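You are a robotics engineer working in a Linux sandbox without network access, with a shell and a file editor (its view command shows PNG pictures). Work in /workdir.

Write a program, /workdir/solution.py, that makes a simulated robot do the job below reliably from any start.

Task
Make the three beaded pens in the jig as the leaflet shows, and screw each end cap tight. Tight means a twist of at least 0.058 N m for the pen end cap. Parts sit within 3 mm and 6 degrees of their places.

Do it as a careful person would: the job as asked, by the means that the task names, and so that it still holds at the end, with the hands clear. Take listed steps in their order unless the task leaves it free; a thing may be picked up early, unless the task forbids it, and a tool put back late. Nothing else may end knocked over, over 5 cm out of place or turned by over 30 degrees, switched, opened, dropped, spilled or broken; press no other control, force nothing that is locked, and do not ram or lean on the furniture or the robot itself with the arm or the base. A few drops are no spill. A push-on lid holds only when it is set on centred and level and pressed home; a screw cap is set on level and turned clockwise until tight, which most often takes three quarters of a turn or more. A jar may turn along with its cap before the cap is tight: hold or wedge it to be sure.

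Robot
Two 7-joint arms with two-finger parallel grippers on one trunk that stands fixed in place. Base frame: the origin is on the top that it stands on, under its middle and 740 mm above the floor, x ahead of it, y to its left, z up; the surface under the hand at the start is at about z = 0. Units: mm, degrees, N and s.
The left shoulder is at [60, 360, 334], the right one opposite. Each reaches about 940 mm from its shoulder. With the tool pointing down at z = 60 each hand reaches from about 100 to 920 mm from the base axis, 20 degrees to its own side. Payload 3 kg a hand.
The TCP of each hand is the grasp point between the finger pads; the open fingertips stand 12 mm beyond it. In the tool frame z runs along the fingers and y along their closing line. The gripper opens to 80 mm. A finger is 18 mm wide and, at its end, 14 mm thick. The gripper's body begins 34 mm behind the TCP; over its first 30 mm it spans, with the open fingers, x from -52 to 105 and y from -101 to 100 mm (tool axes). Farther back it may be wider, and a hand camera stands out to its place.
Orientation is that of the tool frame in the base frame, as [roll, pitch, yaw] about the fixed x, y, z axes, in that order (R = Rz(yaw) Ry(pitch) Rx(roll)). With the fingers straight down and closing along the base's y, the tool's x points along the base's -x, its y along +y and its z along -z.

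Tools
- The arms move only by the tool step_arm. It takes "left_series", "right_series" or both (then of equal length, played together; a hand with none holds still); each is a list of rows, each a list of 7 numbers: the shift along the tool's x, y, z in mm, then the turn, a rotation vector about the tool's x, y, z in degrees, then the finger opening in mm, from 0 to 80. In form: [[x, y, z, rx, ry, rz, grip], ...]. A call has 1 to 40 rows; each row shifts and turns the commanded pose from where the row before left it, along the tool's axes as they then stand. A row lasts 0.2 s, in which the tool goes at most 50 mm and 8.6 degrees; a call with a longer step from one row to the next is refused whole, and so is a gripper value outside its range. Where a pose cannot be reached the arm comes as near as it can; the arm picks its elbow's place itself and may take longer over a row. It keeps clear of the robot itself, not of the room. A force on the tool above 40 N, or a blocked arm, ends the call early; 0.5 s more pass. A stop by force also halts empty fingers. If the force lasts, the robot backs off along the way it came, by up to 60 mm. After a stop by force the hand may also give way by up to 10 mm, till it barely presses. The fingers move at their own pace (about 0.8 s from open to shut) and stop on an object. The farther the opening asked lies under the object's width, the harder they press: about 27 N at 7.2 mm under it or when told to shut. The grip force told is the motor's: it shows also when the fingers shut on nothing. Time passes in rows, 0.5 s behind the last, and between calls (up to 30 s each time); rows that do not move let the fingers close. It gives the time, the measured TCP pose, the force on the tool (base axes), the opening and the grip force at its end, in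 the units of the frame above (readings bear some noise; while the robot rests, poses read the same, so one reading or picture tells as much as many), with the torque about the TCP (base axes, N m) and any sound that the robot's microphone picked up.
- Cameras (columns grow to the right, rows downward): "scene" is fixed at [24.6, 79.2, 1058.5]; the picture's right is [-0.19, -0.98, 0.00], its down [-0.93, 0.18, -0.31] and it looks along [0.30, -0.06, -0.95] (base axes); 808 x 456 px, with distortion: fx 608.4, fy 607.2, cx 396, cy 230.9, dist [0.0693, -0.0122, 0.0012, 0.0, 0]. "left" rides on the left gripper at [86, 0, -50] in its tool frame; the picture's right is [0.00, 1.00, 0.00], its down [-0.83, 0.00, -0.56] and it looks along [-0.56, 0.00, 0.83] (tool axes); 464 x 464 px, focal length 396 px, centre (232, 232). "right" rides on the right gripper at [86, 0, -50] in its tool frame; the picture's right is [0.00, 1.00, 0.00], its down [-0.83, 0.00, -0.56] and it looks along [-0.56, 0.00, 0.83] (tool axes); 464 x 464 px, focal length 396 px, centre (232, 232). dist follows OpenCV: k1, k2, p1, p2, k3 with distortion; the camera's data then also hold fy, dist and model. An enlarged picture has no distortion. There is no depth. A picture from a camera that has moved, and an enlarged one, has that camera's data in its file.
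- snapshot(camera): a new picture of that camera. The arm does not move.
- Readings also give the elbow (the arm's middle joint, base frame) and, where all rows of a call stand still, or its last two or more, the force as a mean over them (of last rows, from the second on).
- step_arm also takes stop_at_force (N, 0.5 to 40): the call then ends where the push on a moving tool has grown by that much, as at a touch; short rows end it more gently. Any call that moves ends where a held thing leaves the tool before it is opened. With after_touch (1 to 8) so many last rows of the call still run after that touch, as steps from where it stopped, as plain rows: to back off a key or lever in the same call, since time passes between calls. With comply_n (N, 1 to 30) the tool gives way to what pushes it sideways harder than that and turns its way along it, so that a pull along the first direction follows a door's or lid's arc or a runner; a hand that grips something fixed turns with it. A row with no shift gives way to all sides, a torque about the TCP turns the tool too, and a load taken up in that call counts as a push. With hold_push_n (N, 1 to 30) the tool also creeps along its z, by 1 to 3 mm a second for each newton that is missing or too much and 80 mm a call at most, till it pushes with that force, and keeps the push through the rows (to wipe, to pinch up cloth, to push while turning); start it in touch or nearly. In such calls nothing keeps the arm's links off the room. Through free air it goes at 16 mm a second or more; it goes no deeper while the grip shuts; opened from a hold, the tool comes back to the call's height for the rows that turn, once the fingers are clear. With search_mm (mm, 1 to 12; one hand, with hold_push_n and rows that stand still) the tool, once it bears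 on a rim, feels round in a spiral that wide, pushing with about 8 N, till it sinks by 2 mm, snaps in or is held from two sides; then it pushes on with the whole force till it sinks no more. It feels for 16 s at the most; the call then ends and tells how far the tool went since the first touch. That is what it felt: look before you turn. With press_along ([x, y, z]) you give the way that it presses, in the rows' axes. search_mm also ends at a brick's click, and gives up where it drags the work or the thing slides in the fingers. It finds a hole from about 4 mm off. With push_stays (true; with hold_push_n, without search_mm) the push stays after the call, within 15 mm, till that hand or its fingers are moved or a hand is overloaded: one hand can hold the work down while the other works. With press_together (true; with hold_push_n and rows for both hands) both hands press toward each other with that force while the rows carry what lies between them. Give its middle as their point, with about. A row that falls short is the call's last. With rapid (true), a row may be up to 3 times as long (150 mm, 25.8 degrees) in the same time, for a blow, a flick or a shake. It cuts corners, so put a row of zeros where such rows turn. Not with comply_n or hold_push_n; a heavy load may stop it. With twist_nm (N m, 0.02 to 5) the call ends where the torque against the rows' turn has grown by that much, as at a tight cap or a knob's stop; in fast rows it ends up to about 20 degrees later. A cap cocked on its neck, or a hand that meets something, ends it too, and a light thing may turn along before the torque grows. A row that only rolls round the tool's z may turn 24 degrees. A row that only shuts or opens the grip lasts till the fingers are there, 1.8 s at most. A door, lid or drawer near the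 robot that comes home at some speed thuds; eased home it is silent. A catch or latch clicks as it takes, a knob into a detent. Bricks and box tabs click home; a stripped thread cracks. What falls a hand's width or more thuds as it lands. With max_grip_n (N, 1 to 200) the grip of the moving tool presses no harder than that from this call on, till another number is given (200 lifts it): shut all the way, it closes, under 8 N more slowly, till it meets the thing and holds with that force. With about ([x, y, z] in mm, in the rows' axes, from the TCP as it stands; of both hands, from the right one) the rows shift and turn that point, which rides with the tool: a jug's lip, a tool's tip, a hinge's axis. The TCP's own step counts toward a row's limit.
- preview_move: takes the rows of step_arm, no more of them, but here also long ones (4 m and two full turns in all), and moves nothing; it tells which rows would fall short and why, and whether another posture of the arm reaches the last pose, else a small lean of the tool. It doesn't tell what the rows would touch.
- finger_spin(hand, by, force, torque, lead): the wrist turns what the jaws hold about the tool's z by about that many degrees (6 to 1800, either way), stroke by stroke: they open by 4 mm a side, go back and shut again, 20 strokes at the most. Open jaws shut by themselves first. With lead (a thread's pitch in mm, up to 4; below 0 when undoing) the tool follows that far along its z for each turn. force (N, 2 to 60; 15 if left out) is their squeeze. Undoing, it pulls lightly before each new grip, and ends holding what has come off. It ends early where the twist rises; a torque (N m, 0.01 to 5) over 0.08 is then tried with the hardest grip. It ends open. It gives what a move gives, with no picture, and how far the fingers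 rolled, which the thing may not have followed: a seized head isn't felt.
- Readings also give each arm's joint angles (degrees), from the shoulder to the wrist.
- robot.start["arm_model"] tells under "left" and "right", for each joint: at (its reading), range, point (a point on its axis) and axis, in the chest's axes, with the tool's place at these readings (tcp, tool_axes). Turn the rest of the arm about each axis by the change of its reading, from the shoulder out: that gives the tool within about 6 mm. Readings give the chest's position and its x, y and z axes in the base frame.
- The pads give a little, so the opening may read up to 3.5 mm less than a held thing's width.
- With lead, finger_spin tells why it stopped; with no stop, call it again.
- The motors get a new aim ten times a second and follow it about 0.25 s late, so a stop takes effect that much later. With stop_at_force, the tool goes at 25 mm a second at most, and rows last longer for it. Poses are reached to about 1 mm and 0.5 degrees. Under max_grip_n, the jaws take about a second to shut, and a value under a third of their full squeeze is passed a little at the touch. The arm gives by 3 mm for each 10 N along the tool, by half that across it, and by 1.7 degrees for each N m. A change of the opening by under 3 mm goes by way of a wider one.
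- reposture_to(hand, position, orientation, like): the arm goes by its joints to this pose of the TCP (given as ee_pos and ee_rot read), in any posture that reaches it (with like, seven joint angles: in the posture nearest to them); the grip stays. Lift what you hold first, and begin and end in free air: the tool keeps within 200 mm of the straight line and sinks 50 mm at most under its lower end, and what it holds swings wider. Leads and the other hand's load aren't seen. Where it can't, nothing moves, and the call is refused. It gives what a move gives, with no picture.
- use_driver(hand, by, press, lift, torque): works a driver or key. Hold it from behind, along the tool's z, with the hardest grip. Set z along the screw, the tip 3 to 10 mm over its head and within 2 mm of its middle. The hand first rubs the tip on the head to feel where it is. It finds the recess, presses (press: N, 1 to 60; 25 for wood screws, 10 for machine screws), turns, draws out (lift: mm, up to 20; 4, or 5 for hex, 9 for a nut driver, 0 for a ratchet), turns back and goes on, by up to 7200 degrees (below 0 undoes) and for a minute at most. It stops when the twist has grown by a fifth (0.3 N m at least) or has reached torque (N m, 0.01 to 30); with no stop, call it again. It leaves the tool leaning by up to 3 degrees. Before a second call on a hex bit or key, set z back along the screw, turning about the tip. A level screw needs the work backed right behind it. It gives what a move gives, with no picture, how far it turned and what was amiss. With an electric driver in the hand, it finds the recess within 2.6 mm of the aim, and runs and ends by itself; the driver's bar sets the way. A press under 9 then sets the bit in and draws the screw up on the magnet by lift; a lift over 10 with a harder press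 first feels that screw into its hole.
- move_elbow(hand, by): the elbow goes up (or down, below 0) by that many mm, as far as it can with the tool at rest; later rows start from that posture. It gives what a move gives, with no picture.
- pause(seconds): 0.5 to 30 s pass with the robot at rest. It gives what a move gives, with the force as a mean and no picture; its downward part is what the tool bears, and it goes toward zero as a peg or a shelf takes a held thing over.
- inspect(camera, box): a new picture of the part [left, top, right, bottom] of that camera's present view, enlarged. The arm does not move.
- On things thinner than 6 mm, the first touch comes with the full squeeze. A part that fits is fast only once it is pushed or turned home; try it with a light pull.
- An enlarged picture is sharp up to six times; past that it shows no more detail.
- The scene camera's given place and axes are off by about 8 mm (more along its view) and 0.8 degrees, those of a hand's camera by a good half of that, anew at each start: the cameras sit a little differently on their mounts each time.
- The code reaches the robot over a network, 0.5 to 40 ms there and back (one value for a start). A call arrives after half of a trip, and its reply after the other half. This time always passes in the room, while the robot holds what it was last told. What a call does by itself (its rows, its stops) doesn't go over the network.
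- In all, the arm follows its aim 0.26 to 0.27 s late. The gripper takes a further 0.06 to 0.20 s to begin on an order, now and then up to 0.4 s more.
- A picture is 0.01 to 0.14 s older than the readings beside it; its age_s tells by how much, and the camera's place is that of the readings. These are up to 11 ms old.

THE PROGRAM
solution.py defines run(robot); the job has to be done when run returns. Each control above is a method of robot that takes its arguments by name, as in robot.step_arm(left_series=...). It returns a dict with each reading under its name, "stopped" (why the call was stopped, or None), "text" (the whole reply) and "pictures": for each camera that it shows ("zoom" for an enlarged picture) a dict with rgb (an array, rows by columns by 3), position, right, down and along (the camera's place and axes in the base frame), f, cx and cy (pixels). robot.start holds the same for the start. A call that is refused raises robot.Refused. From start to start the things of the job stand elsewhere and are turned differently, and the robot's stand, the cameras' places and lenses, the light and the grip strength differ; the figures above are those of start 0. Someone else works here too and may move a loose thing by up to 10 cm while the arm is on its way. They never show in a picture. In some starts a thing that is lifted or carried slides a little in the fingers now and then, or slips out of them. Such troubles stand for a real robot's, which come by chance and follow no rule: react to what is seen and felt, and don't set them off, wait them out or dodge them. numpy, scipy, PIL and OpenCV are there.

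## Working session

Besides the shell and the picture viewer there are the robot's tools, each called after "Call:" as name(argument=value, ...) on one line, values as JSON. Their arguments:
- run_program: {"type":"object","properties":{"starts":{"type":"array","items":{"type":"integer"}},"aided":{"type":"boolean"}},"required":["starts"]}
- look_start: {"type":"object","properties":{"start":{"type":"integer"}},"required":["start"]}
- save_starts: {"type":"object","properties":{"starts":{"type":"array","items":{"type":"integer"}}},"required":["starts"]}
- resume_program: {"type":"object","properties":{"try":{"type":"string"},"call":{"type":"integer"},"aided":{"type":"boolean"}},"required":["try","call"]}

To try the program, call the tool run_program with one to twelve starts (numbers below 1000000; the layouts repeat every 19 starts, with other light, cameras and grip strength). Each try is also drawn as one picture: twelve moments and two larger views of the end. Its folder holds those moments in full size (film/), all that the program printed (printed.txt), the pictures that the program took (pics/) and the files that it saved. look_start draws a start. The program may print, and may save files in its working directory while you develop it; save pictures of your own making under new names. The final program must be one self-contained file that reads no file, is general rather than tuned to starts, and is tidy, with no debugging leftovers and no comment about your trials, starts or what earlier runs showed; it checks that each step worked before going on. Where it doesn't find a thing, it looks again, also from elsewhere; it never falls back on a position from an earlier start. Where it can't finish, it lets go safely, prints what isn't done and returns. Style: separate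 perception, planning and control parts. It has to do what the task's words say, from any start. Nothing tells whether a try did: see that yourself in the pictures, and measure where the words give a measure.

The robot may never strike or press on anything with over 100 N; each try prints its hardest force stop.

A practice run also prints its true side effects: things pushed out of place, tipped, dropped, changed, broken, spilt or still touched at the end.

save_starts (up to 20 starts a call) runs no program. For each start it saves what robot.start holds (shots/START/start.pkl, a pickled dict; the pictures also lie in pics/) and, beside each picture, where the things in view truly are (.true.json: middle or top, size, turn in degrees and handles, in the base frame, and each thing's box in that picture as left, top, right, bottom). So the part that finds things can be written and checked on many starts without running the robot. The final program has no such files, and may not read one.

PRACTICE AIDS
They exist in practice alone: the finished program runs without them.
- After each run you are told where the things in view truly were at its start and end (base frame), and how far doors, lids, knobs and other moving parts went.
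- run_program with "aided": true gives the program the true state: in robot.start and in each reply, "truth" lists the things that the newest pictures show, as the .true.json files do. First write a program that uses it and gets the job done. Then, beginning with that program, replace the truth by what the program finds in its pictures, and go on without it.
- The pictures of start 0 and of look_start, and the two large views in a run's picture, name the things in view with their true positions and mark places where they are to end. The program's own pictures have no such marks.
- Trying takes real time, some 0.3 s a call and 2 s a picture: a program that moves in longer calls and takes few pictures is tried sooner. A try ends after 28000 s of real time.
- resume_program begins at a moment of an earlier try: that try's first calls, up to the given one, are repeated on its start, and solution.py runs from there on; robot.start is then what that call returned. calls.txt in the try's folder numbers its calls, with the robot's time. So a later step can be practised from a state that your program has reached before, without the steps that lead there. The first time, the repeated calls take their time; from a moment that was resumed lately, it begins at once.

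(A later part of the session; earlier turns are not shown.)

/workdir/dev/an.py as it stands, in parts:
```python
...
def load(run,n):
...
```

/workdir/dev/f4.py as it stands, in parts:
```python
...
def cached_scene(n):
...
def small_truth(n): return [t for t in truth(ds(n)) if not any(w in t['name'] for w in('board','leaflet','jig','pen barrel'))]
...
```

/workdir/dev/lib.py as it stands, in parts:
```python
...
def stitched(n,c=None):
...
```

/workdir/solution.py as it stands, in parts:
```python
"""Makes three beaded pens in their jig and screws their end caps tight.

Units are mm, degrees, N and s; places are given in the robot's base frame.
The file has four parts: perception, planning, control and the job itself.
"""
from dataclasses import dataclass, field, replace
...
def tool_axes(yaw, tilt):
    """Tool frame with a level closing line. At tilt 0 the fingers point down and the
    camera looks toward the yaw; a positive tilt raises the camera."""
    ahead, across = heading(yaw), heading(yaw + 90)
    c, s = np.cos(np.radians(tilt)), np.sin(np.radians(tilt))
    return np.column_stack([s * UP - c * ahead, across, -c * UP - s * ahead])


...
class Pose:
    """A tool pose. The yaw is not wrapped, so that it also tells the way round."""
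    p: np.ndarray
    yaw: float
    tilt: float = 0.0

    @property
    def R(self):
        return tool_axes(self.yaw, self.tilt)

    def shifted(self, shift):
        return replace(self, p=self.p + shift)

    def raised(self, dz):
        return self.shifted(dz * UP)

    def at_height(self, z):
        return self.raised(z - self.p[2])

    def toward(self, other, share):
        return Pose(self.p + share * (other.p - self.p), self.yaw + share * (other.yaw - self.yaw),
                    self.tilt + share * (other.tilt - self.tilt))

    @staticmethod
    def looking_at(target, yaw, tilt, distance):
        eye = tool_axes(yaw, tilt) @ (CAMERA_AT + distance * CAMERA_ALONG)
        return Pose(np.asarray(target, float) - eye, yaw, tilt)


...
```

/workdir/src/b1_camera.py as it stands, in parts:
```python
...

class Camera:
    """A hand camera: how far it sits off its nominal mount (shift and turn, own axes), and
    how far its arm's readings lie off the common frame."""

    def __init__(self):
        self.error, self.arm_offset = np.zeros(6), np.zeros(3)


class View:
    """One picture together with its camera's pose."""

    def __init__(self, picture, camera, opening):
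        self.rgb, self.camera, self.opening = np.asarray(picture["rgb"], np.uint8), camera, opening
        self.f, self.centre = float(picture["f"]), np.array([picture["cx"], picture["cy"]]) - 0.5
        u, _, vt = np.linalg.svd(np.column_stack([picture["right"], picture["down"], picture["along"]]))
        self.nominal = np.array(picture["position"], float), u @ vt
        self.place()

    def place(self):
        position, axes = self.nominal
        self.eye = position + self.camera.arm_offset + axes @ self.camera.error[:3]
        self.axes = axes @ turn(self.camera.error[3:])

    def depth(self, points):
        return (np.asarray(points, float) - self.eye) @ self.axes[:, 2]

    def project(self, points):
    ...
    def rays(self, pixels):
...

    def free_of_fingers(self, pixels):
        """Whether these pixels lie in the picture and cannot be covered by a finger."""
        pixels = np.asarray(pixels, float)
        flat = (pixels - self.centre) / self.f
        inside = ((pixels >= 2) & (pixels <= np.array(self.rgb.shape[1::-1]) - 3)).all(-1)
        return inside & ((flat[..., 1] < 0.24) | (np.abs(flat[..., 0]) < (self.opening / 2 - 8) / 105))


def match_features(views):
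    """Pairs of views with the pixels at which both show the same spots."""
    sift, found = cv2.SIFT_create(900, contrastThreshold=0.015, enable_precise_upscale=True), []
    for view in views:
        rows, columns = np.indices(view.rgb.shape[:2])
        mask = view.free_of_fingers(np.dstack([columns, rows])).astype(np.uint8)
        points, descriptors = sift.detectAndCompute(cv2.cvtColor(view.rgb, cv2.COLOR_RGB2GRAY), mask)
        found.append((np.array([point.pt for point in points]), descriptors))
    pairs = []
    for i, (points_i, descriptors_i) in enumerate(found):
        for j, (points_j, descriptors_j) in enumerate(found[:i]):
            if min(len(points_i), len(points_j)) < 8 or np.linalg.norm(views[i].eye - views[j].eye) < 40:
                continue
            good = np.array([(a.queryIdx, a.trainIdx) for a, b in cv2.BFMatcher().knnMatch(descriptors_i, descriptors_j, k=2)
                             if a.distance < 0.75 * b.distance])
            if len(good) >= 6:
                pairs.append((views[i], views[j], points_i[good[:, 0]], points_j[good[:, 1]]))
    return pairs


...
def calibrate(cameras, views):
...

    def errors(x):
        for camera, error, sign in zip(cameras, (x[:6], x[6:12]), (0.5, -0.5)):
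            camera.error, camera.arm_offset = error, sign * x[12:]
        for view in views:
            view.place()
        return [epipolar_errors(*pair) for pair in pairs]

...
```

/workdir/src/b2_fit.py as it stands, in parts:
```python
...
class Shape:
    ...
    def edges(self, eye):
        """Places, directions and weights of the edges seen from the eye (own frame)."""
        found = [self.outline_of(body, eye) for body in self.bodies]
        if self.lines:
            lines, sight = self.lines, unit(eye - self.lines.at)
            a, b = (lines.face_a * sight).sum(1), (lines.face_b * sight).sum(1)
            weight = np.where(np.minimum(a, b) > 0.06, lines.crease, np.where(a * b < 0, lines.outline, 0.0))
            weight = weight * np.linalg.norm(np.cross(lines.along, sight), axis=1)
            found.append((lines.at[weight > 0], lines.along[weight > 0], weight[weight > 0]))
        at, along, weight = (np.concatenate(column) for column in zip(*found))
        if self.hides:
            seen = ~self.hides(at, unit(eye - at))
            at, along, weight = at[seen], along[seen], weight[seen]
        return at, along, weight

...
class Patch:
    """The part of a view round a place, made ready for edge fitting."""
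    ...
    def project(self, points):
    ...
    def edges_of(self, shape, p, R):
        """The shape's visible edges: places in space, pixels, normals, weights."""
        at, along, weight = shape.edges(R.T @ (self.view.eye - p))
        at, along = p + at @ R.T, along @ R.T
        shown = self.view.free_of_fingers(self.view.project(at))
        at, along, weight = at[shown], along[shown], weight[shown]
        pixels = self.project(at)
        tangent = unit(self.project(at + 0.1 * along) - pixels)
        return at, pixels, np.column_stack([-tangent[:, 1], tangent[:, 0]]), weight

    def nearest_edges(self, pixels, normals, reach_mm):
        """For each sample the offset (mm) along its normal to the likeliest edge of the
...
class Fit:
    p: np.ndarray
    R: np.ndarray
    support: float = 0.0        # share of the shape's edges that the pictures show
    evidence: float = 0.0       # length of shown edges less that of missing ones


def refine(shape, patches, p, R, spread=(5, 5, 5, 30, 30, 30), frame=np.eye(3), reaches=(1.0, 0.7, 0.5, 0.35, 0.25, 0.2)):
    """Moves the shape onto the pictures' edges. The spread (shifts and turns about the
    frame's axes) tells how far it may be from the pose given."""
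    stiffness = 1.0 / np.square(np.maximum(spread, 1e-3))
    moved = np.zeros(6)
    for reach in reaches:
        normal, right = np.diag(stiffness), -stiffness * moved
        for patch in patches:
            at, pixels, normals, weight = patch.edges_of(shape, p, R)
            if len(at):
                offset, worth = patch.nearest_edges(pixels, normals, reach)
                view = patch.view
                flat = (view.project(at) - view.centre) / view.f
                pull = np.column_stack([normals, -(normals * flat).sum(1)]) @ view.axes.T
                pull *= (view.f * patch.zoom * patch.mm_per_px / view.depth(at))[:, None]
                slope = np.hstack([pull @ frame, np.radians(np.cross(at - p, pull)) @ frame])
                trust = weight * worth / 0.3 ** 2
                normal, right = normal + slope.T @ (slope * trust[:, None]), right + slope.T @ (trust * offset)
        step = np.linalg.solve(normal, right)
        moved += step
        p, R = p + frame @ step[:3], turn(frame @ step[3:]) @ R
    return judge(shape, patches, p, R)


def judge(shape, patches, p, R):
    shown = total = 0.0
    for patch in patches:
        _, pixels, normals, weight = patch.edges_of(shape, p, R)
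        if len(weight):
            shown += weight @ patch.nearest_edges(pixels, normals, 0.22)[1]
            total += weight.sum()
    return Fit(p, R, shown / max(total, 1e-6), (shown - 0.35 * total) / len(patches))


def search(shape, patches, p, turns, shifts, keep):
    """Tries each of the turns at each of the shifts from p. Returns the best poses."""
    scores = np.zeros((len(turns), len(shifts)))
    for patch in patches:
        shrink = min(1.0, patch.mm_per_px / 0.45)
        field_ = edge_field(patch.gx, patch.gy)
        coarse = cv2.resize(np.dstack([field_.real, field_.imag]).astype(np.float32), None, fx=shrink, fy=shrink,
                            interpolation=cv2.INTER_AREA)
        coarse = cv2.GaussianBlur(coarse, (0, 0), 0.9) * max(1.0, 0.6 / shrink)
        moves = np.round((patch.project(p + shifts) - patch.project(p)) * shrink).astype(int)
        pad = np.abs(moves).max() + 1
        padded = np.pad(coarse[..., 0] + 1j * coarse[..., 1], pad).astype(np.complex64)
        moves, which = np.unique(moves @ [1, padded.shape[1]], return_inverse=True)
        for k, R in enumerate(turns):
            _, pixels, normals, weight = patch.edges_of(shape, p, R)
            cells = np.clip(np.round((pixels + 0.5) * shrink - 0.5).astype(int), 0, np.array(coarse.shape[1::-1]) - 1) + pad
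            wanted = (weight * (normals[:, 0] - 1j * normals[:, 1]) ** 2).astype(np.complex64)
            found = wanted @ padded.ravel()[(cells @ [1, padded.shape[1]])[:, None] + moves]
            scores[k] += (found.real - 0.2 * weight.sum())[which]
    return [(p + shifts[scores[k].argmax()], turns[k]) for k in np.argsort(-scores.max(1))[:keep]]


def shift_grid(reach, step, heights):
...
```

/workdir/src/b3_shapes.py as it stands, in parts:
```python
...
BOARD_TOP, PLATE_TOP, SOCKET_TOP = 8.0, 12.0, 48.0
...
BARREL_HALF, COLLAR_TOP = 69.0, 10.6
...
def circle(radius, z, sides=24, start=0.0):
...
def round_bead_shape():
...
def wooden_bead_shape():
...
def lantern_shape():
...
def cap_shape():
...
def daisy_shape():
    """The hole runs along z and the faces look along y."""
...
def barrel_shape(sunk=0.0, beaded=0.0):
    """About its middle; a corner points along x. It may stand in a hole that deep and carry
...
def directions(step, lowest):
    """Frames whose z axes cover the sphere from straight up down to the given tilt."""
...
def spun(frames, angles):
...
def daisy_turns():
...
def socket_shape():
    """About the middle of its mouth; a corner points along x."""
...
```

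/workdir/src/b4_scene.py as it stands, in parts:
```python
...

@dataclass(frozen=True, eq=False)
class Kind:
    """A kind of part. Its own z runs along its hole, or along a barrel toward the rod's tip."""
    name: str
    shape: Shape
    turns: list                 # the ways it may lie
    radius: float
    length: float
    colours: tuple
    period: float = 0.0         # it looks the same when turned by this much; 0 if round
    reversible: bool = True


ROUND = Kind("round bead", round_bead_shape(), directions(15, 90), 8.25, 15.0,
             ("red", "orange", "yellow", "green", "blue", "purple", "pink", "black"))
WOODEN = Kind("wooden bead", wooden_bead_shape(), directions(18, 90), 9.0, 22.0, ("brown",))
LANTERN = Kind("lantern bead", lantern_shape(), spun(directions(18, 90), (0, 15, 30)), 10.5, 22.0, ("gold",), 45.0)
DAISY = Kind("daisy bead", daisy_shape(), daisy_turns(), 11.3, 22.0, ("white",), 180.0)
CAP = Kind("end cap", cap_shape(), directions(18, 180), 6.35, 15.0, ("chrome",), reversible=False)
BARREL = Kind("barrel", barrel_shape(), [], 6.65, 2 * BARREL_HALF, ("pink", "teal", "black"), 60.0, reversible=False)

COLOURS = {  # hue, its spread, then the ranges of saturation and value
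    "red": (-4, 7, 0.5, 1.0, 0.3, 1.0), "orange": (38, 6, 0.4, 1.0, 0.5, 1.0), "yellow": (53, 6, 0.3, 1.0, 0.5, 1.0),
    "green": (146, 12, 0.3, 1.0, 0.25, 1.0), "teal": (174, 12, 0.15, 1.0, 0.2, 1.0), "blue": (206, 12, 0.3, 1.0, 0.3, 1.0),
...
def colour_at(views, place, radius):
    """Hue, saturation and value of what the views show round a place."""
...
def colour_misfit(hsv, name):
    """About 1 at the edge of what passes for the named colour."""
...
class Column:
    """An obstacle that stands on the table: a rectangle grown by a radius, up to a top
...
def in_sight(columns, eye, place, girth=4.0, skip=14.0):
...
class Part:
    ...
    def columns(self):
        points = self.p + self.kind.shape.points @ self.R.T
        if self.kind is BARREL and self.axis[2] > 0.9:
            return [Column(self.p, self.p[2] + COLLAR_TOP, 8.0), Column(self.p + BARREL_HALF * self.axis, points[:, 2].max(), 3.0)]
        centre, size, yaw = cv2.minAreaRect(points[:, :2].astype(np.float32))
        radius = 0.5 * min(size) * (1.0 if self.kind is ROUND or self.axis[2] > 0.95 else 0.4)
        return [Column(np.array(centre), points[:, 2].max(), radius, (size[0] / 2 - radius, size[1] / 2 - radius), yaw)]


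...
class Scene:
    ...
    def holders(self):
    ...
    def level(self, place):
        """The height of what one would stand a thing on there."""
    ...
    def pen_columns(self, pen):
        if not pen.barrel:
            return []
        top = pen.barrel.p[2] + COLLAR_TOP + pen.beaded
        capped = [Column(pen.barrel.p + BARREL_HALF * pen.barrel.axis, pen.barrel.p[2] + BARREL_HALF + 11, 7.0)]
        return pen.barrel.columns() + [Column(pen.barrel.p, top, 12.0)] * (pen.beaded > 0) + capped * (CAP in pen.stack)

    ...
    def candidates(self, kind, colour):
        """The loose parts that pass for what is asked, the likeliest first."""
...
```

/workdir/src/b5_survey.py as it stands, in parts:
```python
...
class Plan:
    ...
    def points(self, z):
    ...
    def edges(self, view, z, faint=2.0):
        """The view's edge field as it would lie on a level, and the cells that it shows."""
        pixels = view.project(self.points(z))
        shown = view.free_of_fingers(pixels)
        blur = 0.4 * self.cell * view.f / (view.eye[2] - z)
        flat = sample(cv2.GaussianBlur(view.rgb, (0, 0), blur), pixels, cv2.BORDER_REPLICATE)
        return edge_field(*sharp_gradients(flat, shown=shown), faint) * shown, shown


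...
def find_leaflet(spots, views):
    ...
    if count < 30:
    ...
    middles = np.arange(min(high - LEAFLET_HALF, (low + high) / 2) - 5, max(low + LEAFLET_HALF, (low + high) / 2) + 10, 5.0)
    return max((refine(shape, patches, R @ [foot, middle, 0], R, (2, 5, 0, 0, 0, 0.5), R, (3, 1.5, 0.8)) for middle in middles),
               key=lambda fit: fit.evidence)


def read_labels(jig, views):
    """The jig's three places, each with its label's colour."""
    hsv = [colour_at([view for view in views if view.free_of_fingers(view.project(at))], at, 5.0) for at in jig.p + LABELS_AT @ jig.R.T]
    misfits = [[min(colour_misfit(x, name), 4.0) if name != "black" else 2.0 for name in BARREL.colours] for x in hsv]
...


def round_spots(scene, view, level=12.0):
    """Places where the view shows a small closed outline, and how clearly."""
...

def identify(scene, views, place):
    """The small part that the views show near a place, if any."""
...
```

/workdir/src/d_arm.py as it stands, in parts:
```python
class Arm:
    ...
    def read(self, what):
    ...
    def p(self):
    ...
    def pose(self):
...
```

```bash
cd /workdir && cat > src/a_head.py <<'E'
"""Makes three beaded pens in their jig and screws their end caps tight.

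Units are mm, degrees, N and s; places are given in the robot's base frame.
The file has four parts: perception, planning, control and the job itself.
"""
from dataclasses import dataclass, field, replace
from itertools import islice, product

import cv2
import numpy as np
from scipy import fft, ndimage, optimize
from scipy.spatial.transform import Rotation

UP = np.array([0.0, 0.0, 1.0])
CAMERA_AT = np.array([86.0, 0.0, -50.0])            # hand camera, tool frame; its axes are right, down, along
CAMERA_AXES = np.array([[0.0, -0.8269, -0.5623], [1.0, 0.0, 0.0], [0.0, -0.5623, 0.8269]])
CAMERA_DOWN_TILT = 34.0                             # the tool's tilt that makes it look straight down


class Setback(Exception):
    """A step did not work; it can be tried again."""


def unit(v):
    v = np.asarray(v, float)
    return v / np.sqrt((v * v).sum(-1, keepdims=True) + 1e-24)


def cross(a, b):
    a, b = np.asarray(a), np.asarray(b)
    return a[..., [1, 2, 0]] * b[..., [2, 0, 1]] - a[..., [2, 0, 1]] * b[..., [1, 2, 0]]


def wrap(angle, period=360.0):
    return (angle + period / 2) % period - period / 2


def heading(yaw):
    angle = np.radians(yaw)
    return np.stack([np.cos(angle), np.sin(angle), 0.0 * angle], -1)


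def bearing(v):
    return float(np.degrees(np.arctan2(v[1], v[0])))


def turn(rotvec):
    return Rotation.from_rotvec(rotvec, degrees=True).as_matrix()


def rotvec_of(matrix):
    return Rotation.from_matrix(matrix).as_rotvec(degrees=True)


def angle_between(a, b):
    return float(np.degrees(np.arccos(np.clip(unit(a) @ unit(b), -1.0, 1.0))))


def turn_onto(a, b):
    """The least turn that takes one direction to another."""
    return turn(angle_between(a, b) * unit(cross(a, b)))


def tool_axes(yaw, tilt):
    """Tool frame with a level closing line. At tilt 0 the fingers point down and the
    camera looks toward the yaw; a positive tilt raises the camera."""
    ahead, across = heading(yaw), heading(np.add(yaw, 90))
    c, s = np.cos(np.radians(tilt))[..., None], np.sin(np.radians(tilt))[..., None]
    return np.stack([s * UP - c * ahead, across, -c * UP - s * ahead], -1)


@dataclass(frozen=True)
class Pose:
    """A tool pose. The yaw is not wrapped, so that it also tells the way round."""
    p: np.ndarray
    yaw: float
    tilt: float = 0.0

    @property
    def R(self):
        return tool_axes(self.yaw, self.tilt)

    def shifted(self, shift):
        return replace(self, p=self.p + shift)

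    def raised(self, dz):
        return self.shifted(dz * UP)

    def at_height(self, z):
        return self.raised(z - self.p[2])

    def toward(self, other, share):
        return Pose(self.p + share * (other.p - self.p), self.yaw + share * (other.yaw - self.yaw),
                    self.tilt + share * (other.tilt - self.tilt))

    @staticmethod
    def putting(point, place, yaw, tilt):
        """The pose that puts a point of the tool frame at a place."""
        return Pose(place - tool_axes(yaw, tilt) @ point, yaw, tilt)

    @staticmethod
    def looking_at(place, yaw, tilt, distance):
        return Pose.putting(CAMERA_AT + distance * CAMERA_AXES[:, 2], np.asarray(place, float), yaw, tilt)
E
python3 - <<'E'
s=open('/workdir/src/b1_camera.py').read()
old=s[s.index('class Camera'):s.index('    def depth')]
new='''class Camera:
    """A hand camera: how far it sits off its nominal mount (shift and turn, own axes), how
    well that is known, and how far its arm's frame lies off the common one."""

    def __init__(self):
        self.error, self.doubt, self.arm_offset = np.zeros(6), 9.0, np.zeros(3)


class View:
    """One picture together with the poses of its camera and of the tool that bears it."""

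    def __init__(self, picture, camera, opening):
        self.rgb, self.camera, self.opening = np.asarray(picture["rgb"], np.uint8), camera, opening
        self.f, self.centre = float(picture["f"]), np.array([picture["cx"], picture["cy"]]) - 0.5
        u, _, vt = np.linalg.svd(np.column_stack([picture["right"], picture["down"], picture["along"]]))
        self.nominal = np.array(picture["position"], float), u @ vt
        self.place()

    def place(self):
        position, axes = self.nominal
        self.eye = position + self.camera.arm_offset + axes @ self.camera.error[:3]
        self.axes = axes @ turn(self.camera.error[3:])
        self.tool_R = axes @ CAMERA_AXES.T
        self.tool_p = position + self.camera.arm_offset - self.tool_R @ CAMERA_AT

'''
s=s.replace(old,new)
old=s[s.index('    def free_of_fingers'):s.index('def match_features')]
new='''    def shows(self, points):
        """Whether these points lie in the picture with no finger before them."""
        pixels, doubt = self.project(points), self.camera.doubt
        inside = ((pixels >= 2) & (pixels <= np.array(self.rgb.shape[1::-1]) - 3)).all(-1)
        eye, ray = (self.eye - self.tool_p) @ self.tool_R, (points - self.eye) @ self.tool_R
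        inward, onward = np.maximum(-ray[..., 0], 1e-6), np.maximum(ray[..., 2], 1e-6)
        enter = (eye[0] - 9.0 - doubt) / inward
        leave = np.minimum(np.minimum((eye[0] + 11.0) / inward, (12.0 + doubt - eye[2]) / onward), 1.0)
        return inside & ((leave < enter) | (np.abs(eye[1] + leave * ray[..., 1]) < self.opening / 2 - doubt))


'''
s=s.replace(old,new)
s=s.replace("mask = view.free_of_fingers(np.dstack([columns, rows])).astype(np.uint8)","mask = view.shows(view.eye + 400 * view.rays(np.dstack([columns, rows]))).astype(np.uint8)")
s=s.replace('np.cross(','cross(')
s=s.replace('''    errors(x)
    return np.vstack''','''    errors(x)
    for camera in cameras:
        camera.doubt = 3.0
    return np.vstack''')
s+='''

def calibrate_near(camera, sightings, middle):
    """Refines a camera's error from close views of known places, given as (view, place,
    pixel). The places may be turned together about their middle."""
    start, spread = np.concatenate([camera.error, camera.arm_offset, [0.0]]), np.array([3, 3, 3, 0.5, 0.5, 0.5, 2, 2, 2, 1])

    def errors(x):
        camera.error, camera.arm_offset, R = x[:6], x[6:9], turn(x[9] * UP)
        for view, _, _ in sightings:
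            view.place()
        return np.concatenate([(view.project(middle + R @ (place - middle)) - pixel) * view.depth(place) / view.f
                               for view, place, pixel in sightings] + [0.15 * (x - start) / spread])

    x = optimize.least_squares(errors, start, loss="soft_l1", f_scale=0.2).x
    camera.doubt = 0.8
    return np.abs(errors(x)).mean()


def stitch(whole, quarters):
    """One fine picture from the enlarged quarters of a picture, evened out to its brightness."""
    rows = np.asarray(whole["rgb"]).shape[0] // 2
    evened = []
    for (i, j), quarter in zip(product((0, 1), repeat=2), quarters):
        wanted = np.asarray(whole["rgb"])[i * rows:(i + 1) * rows, j * rows:(j + 1) * rows].mean((0, 1))
        rgb = np.asarray(quarter["rgb"], np.float32)
        evened.append(np.clip(rgb * wanted / np.maximum(rgb.mean((0, 1)), 1.0), 0, 255).astype(np.uint8))
    return {**quarters[0], "rgb": np.vstack([np.hstack(evened[:2]), np.hstack(evened[2:])])}
'''
open('/workdir/src/b1_camera.py','w').write(s)

s=open('/workdir/src/b2_fit.py').read()
s=s.replace('np.cross(','cross(')
s=s.replace("shown = self.view.free_of_fingers(self.view.project(at))","shown = self.view.shows(at)")
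s=s.replace("found = wanted @ padded.ravel()[(cells @ [1, padded.shape[1]])[:, None] + moves]","found = np.einsum(\"i,ij\", wanted, padded.ravel()[(cells @ [1, padded.shape[1]])[:, None] + moves])")
s=s.replace('''def judge(shape, patches, p, R):''','''def judge(shape, patches, p, R, reach=0.22):''').replace("patch.nearest_edges(pixels, normals, 0.22)","patch.nearest_edges(pixels, normals, reach)")
s=s.replace('''def search(shape''','''def best_fit(shape, patches, starts, **how):
    return max((refine(shape, patches, p, R, **how) for p, R in starts), key=lambda fit: fit.evidence)


def search(shape''')
open('/workdir/src/b2_fit.py','w').write(s)
s=open('/workdir/src/b3_shapes.py').read()
s=s.replace('np.cross(','cross(')
open('/workdir/src/b3_shapes.py','w').write(s)

s=open('/workdir/src/b4_scene.py').read()
old=s[s.index('@dataclass(frozen=True, eq=False)\nclass Kind'):s.index('COLOURS = {')]
new='''@dataclass(frozen=True, eq=False)
class Kind:
    """A kind of part. Its own z runs along its hole, or along a barrel toward the rod's tip."""
    name: str
    shape: Shape
    turns: list                 # the ways it may lie
    radius: float
    length: float
    colours: tuple
    period: float = 0.0         # it looks the same when turned by this much; 0 if round
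    flats: tuple = ()           # the bearings, in its own frame, across which it can be gripped; () for any
    reversible: bool = True


ROUND = Kind("round bead", round_bead_shape(), directions(15, 90), 8.25, 15.0,
             ("red", "orange", "yellow", "green", "blue", "purple", "pink", "black"))
WOODEN = Kind("wooden bead", wooden_bead_shape(), directions(18, 90), 9.0, 22.0, ("brown",))
LANTERN = Kind("lantern bead", lantern_shape(), spun(directions(18, 90), (0, 22.5)), 10.5, 22.0, ("gold",), 45.0, (22.5, 67.5, 112.5, 157.5))
DAISY = Kind("daisy bead", daisy_shape(), daisy_turns(), 11.3, 22.0, ("white",), 180.0, (90.0, 0.0))
CAP = Kind("end cap", cap_shape(), directions(18, 180), 6.35, 15.0, ("chrome",), reversible=False)
BARREL = Kind("barrel", barrel_shape(), [], 6.65, 2 * BARREL_HALF, ("pink", "teal", "black"), 60.0, reversible=False)

'''
s=s.replace(old,new)
s=s.replace('''    support: float = 0.0

    @property
    def axis(self):
        return self.R[:, 2]
''','''    support: float = 0.0

    @property
    def axis(self):
        return self.R[:, 2]

    @property
    def tip(self):
        return self.p + self.kind.length / 2 * self.axis

    @property
    def lean(self):
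        """How far it is from standing upright."""
        return angle_between(self.axis * (np.sign(self.axis[2]) or 1.0 if self.kind.reversible else 1.0), UP)

    def carried(self, p, R):
        """The part as it lies when its frame of reference is at that pose."""
        return replace(self, p=p + R @ self.p, R=R @ self.R)

    def seen_from(self, p, R):
        return replace(self, p=(self.p - p) @ R, R=R.T @ self.R)
''')
s=s.replace("Column(self.p + BARREL_HALF * self.axis, points[:, 2].max(), 3.0)","Column(self.tip, self.tip[2], 2.0)")
s=s.replace("capped = [Column(pen.barrel.p + BARREL_HALF * pen.barrel.axis, pen.barrel.p[2] + BARREL_HALF + 11, 7.0)]","capped = [Column(pen.barrel.tip, pen.barrel.tip[2] + 11, 7.0)]")
open('/workdir/src/b4_scene.py','w').write(s)

s=open('/workdir/src/b5_survey.py').read()
s=s.replace('''        pixels = view.project(self.points(z))
        shown = view.free_of_fingers(pixels)
''','''        pixels, shown = view.project(self.points(z)), view.shows(self.points(z))
''')
s=s.replace("view.free_of_fingers(view.project(at))","view.shows(at)")
s=s.replace('''    return max((refine(shape, patches, R @ [foot, middle, 0], R, (2, 5, 0, 0, 0, 0.5), R, (3, 1.5, 0.8)) for middle in middles),
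               key=lambda fit: fit.evidence)''','''    return best_fit(shape, patches, [(R @ [foot, middle, 0], R) for middle in middles], spread=(2, 5, 0, 0, 0, 0.5), frame=R, reaches=(3, 1.5, 0.8))''')
s=s[:s.index('def identify')]
s+='''def identify(views, place, shifts, spread_z, thinning=1):
    """The small part that the views show near a place, if any."""
    patches, hsv, best = [Patch(view, place, 14 + np.abs(shifts).max()) for view in views], colour_at(views, place, 6.0), (0.0, None)
    for kind in (ROUND, WOODEN, LANTERN, CAP, DAISY):
        if min(colour_misfit(hsv, name) for name in kind.colours) < 3.0:
            starts = search(kind.shape, patches, place, kind.turns[::thinning], shifts, 4)
            fit = best_fit(kind.shape, patches, starts, spread=(5, 5, spread_z, 30, 30, 30))
            part = Part(kind, fit.p, fit.R, colour_at(views, fit.p, 0.7 * kind.radius), fit.support)
            worth = fit.evidence - 3 * min(colour_misfit(part.hsv, name) for name in kind.colours) ** 2
            best = max(best, (worth, part if fit.support > 0.4 else None), key=lambda entry: entry[0])
    return best[1]


def clear_views(scene, views, place, count):
    """The nearest views in which nothing stands before a place."""
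    screens = scene.screens()
    views = [view for view in views if view.shows(place + circle(9, 0, 6)).all() and in_sight(screens, view.eye, place)]
    return sorted(views, key=lambda view: np.linalg.norm(view.eye - place))[:count]


def find_small_parts(scene, views, wanted, most):
    """Looks at the clearest spots of the views, at the places that are wanted."""
    spots, tried, parts = [spot for view in views for spot in round_spots(scene, view)], [], []
    for _, place in sorted(spots, key=lambda spot: -spot[0]):
        if len(tried) < most and wanted(place) and all(np.linalg.norm(place - other) > 8 for other in tried) \\
                and all(np.linalg.norm((place - part.p)[:2]) > part.kind.radius + 2 for part in parts):
            tried.append(place)
            place = np.append(place[:2], scene.level(place) + 9.0)
            seeing = clear_views(scene, views, place, 2)
            parts += filter(None, [identify(seeing, place, shift_grid(9.0, 1.0, [0.0]), 2.5, thinning=3)] if seeing else [])
    parts.sort(key=lambda part: -part.support)
    return [part for i, part in enumerate(parts)
            if all(np.linalg.norm((part.p - other.p)[:2]) > 0.6 * (part.kind.radius + other.kind.radius) for other in parts[:i])]


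def measure_part(part, views):
    """What close views show at a part's place."""
    found = identify(views, part.p, shift_grid(6.0, 0.7, np.arange(-3.0, 4.0, 1.5)), 4.0)
    return found and stood_up(found)


def stood_up(part):
    """A part that is nearly upright stands exactly so."""
    return replace(part, R=turn_onto(part.axis, UP * np.sign(part.axis[2])) @ part.R) if part.lean < 6 else part


def measure_barrel(views, foot, yaw, sunk, beaded=0.0, lean=2.4):
    """The barrel that stands in a hole with its foot at that place."""
    shape, pivot = barrel_shape(sunk, beaded), foot + sunk / 2 * UP
    patches = [Patch(view, foot + (sunk / 2 + BARREL_HALF + 10) * UP, 55) for view in views]
    turns = [turn(tilt) @ turn(yaw * UP) for tilt in shift_grid(lean, 0.6, [0.0])]
    starts = [(pivot + (BARREL_HALF - sunk / 2) * R[:, 2], R) for R in turns]
    starts.sort(key=lambda start: -judge(shape, patches, *start, reach=0.7).evidence)
    fit = best_fit(shape, patches, starts[:4], spread=(2, 2, 1, 2, 2, 8))
    return Part(BARREL, fit.p, fit.R, colour_at(views, fit.p - 14 * fit.R[:, 2], 3.0), fit.support)


def find_barrels(scene, views):
    """The barrels that stand in their holders."""
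    found = []
    for foot in scene.holders():
        seeing = [view for view in views if view.shows(foot + [[0, 0, 30], [0, 0, 85]]).all()]
        seeing.sort(key=lambda view: abs(angle_between(view.eye - foot - 60 * UP, UP) - 30))
        found += [measure_barrel(seeing[:3], foot, bearing(scene.barrel_board.R[:, 0]), 38.0 - BOARD_TOP, lean=1.2)] if seeing else []
    return [part for part in found if part.support > 0.25]


def measure_socket(views, place, jig_R, heights=(0.0,)):
    shape, R = socket_shape(), jig_R @ turn(90 * UP)
    patches = [Patch(view, place - 10 * UP, 28) for view in views]
    starts = search(shape, patches, place, spun([R], (-3, 0, 3)), shift_grid(5.0, 0.5, heights), 2)
    return best_fit(shape, patches, starts, spread=(3, 3, 0.5, 0, 0, 3))


def measure_load(load, view):
    """Where a view of the hand's own camera shows the part that it holds (tool frame)."""
    shape, part = load.kind.shape, load.carried(view.tool_p, view.tool_R)
    patches, (x, y, z) = [Patch(view, part.p, 0.5 * load.kind.length + 10)], view.tool_R.T
    starts = [(part.p, part.R)] + [(part.p + slide * -UP, part.R) for slide in (1.5, 3.0, 5.0)]
    fit = best_fit(shape, patches, starts, spread=(1.0, 0.5, 2.0, 1, 6, 2), frame=view.tool_R)
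    return replace(load, p=fit.p, R=fit.R, support=fit.support).seen_from(view.tool_p, view.tool_R)


def measure_seat(kind, pen, views, R):
    """Where on a pen's rod the views show a part of that kind, near its seat or above it."""
    barrel, seat = pen.barrel, seat_height(kind, pen)
    patches = [Patch(view, barrel.p + (seat + 4) * barrel.axis, 26) for view in views]
    shifts = np.array([rise * barrel.axis + shift for rise in np.arange(-2.0, 12.0, 0.7) for shift in shift_grid(1.5, 0.5, [0.0])])
    starts = search(kind.shape, patches, barrel.p + seat * barrel.axis, spun([R], (-12, -6, 0, 6, 12) if kind.period else (0,)), shifts, 3)
    return best_fit(kind.shape, patches, starts, spread=(0.7, 0.7, 3, 2, 2, 8))


def seat_height(kind, pen):
    """How far above its barrel's middle the middle of a pen's next part comes to lie."""
    return BARREL_HALF + 2.9 if kind is CAP else COLLAR_TOP + pen.beaded + kind.length / 2
'''
open('/workdir/src/b5_survey.py','w').write(s)
E
cat > dev/f5.py <<'E'
exec(open('/workdir/dev/f4.py').read().split("if __name__=='__main__':\n  FAINT")[0])
for n in map(int,sys.argv[1:]):
    sc=cached_scene(n); T=small_truth(n); V=stitched(n)
    for v in V: v.camera.doubt=3.
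    t0=time.time(); sc.parts=find_barrels(sc,V); t1=time.time()
    print(n,'barrels',[(round(p.support,2),p.tip.round(1).tolist(),round(bearing(p.R[:,0]))) for p in sc.parts],[[round(q.p[1]) for q in sc.candidates(BARREL,c)] for c in BARREL.colours],'%.1fs'%(t1-t0))
    P=find_small_parts(sc,V,lambda p:True,28); sc.parts+=P
    o=''
    for kind in (ROUND,WOODEN,LANTERN,DAISY,CAP):
        for c in kind.colours:
            L=sc.candidates(kind,c); o+=f' {c[:3]}:'
            for q in L:
                t=min(T,key=lambda t:np.linalg.norm(q.p[:2]-t['centre'][:2])); d=np.linalg.norm(q.p[:2]-t['centre'][:2])
                good=d<4 and (c in t['name'] if kind is ROUND else kind.name.split()[0] in t['name'])
                o+=f'{q.support:.2f}'[1:]+('' if good else f'!{t["name"][:9]}{d:.0f}' if d<12 else '?')
    print(n,len(P),o,'%.1fs'%(time.time()-t1))
E
python3 dev/f5.py 0 2 4 8 9 10 > tmp/o.txt & python3 dev/f5.py 11 13 14 16 17 18 > tmp/o2.txt; wait; cat tmp/o.txt tmp/o2.txt
```

```text
0 barrels [(np.float64(0.56), [380.5, -285.4, 145.9], 2), (np.float64(0.57), [379.8, -225.5, 145.9], 4), (np.float64(0.53), [380.5, -165.3, 145.6], 0)] [[-225], [-285], [-165]] 1.3s
0 16  red:.75 ora:.73 yel:.77? gre:.69 blu:.74 pur:.73 pin:.70 bla:.70? bro:.77 gol:.57 whi:.62 chr:.66.61.59.47? 17.8s
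2 barrels [(np.float64(0.54), [380.0, -335.1, 145.5], 5), (np.float64(0.51), [380.2, -274.7, 146.5], -2), (np.float64(0.54), [380.1, -214.6, 145.2], -1)] [[-275], [-335], [-215]] 0.8s
2 17  red:.67 ora:.67 yel:.71? gre:.66 blu:.69 pur:.65 pin:.75 bla:.60? bro:.68 gol: whi:.54.49? chr:.61.60.56.48?.43? 21.3s
4 barrels [(np.float64(0.51), [380.5, -234.5, 145.6], 3), (np.float64(0.5), [380.8, -174.6, 145.0], -1), (np.float64(0.44), [380.7, -113.6, 146.2], -5)] [[-174], [-235], [-114]] 1.4s
4 16  red:.78 ora:.69 yel:.76? gre:.67 blu:.71 pur:.70 pin:.71 bla:.74? bro:.77 gol:.61 whi:.65.40? chr:.68.66.63 21.1s
8 barrels [(np.float64(0.53), [379.7, -335.1, 147.0], 5), (np.float64(0.51), [379.6, -275.5, 146.7], 1), (np.float64(0.56), [379.7, -215.6, 146.2], -2)] [[-276], [-335], [-216]] 0.9s
8 16  red:.77 ora:.70 yel:.78? gre:.65 blu:.86 pur:.70 pin:.76 bla:.76? bro:.81 gol:.70 whi:.63 chr:.64.61.60.46?.45? 21.7s
9 barrels [(np.float64(0.54), [380.5, -335.5, 144.5], 5), (np.float64(0.55), [380.6, -275.3, 144.6], 0), (np.float64(0.5), [380.7, -215.2, 144.5], -4)] [[-275], [-335], [-215]] 0.9s
9 14  red:.77 ora:.75 yel:.76? gre:.65 blu:.75 pur:.56 pin:.72 bla: bro:.69 gol:.51 whi:.54 chr:.63.53.52.42? 23.1s
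10 barrels [(np.float64(0.56), [329.8, -435.2, 145.5], 0), (np.float64(0.56), [329.8, -375.4, 145.9], 1), (np.float64(0.54), [329.7, -315.4, 145.4], -5)] [[-375], [-435], [-315]] 1.2s
10 16  red:.72 ora:.72 yel:.75? gre:.78 blu:.74 pur:.73 pin:.67 bla:.71? bro:.77 gol: whi:.61.42? chr:.66.61.57.41? 22.9s
11 barrels [(np.float64(0.53), [380.7, -335.4, 146.0], 4), (np.float64(0.57), [380.7, -275.4, 146.6], 1), (np.float64(0.49), [380.6, -215.2, 146.4], 1)] [[-275], [-335], [-215]] 1.0s
11 16  red:.71 ora:.67 yel:.73? gre:.61 blu:.69 pur:.59 pin:.68 bla:.75? bro:.70 gol:.63 whi:.53 chr:.67.62.60.46?.45? 20.2s
13 barrels [(np.float64(0.49), [379.9, -385.0, 146.6], 1), (np.float64(0.53), [380.2, -325.3, 145.5], 3), (np.float64(0.54), [380.2, -264.9, 145.3], -6)] [[-325], [-385], [-265]] 1.0s
13 17  red:.76 ora:.71 yel:.76 gre:.70 blu:.69 pur:.54 pin:.77 bla:.74 bro:.84.51? gol:.69 whi:.52.42?.42? chr:.69.65.60 20.1s
14 barrels [(np.float64(0.53), [379.2, -335.4, 144.9], 5), (np.float64(0.53), [379.2, -275.5, 146.6], 1), (np.float64(0.5), [379.2, -215.2, 144.8], -2)] [[-275], [-335], [-215]] 1.2s
14 16  red:.84 ora:.77 yel:.80 gre:.71 blu:.71 pur:.67 pin:.70 bla:.75 bro:.81.45? gol:.66 whi:.60 chr:.62.59.57.40? 22.5s
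16 barrels [(np.float64(0.43), [379.0, -434.6, 146.6], -1), (np.float64(0.49), [379.6, -375.2, 146.2], -3), (np.float64(0.57), [379.5, -315.3, 145.5], 5)] [[-375], [-435], [-315]] 0.8s
16 16  red:.74 ora:.72 yel:.77 gre:.73 blu:.71 pur:.67 pin:.73 bla:.74 bro:.84.53!gold lant2.43?.42? gol: whi:.63 chr:.60.53.42 24.9s
17 barrels [(np.float64(0.53), [380.1, -384.9, 146.1], -3), (np.float64(0.55), [380.2, -325.0, 145.8], 4), (np.float64(0.54), [380.0, -264.8, 146.6], -4)] [[-325], [-385], [-265]] 1.2s
17 15  red:.72 ora:.73 yel:.75? gre:.70 blu:.74 pur:.69 pin:.80 bla:.70? bro:.82 gol:.54 whi:.65.42? chr:.59.59.59 18.6s
18 barrels [(np.float64(0.5), [379.8, -236.0, 145.2], 5), (np.float64(0.46), [380.2, -175.9, 146.0], 0), (np.float64(0.45), [378.2, -114.3, 146.1], 1)] [[-176], [-236], [-115]] 0.8s
18 17  red:.74 ora:.71 yel:.78? gre:.60 blu:.66 pur:.60 pin:.72 bla:.72? bro:.76 gol:.66 whi:.65.41? chr:.63.54.52 21.2s
```

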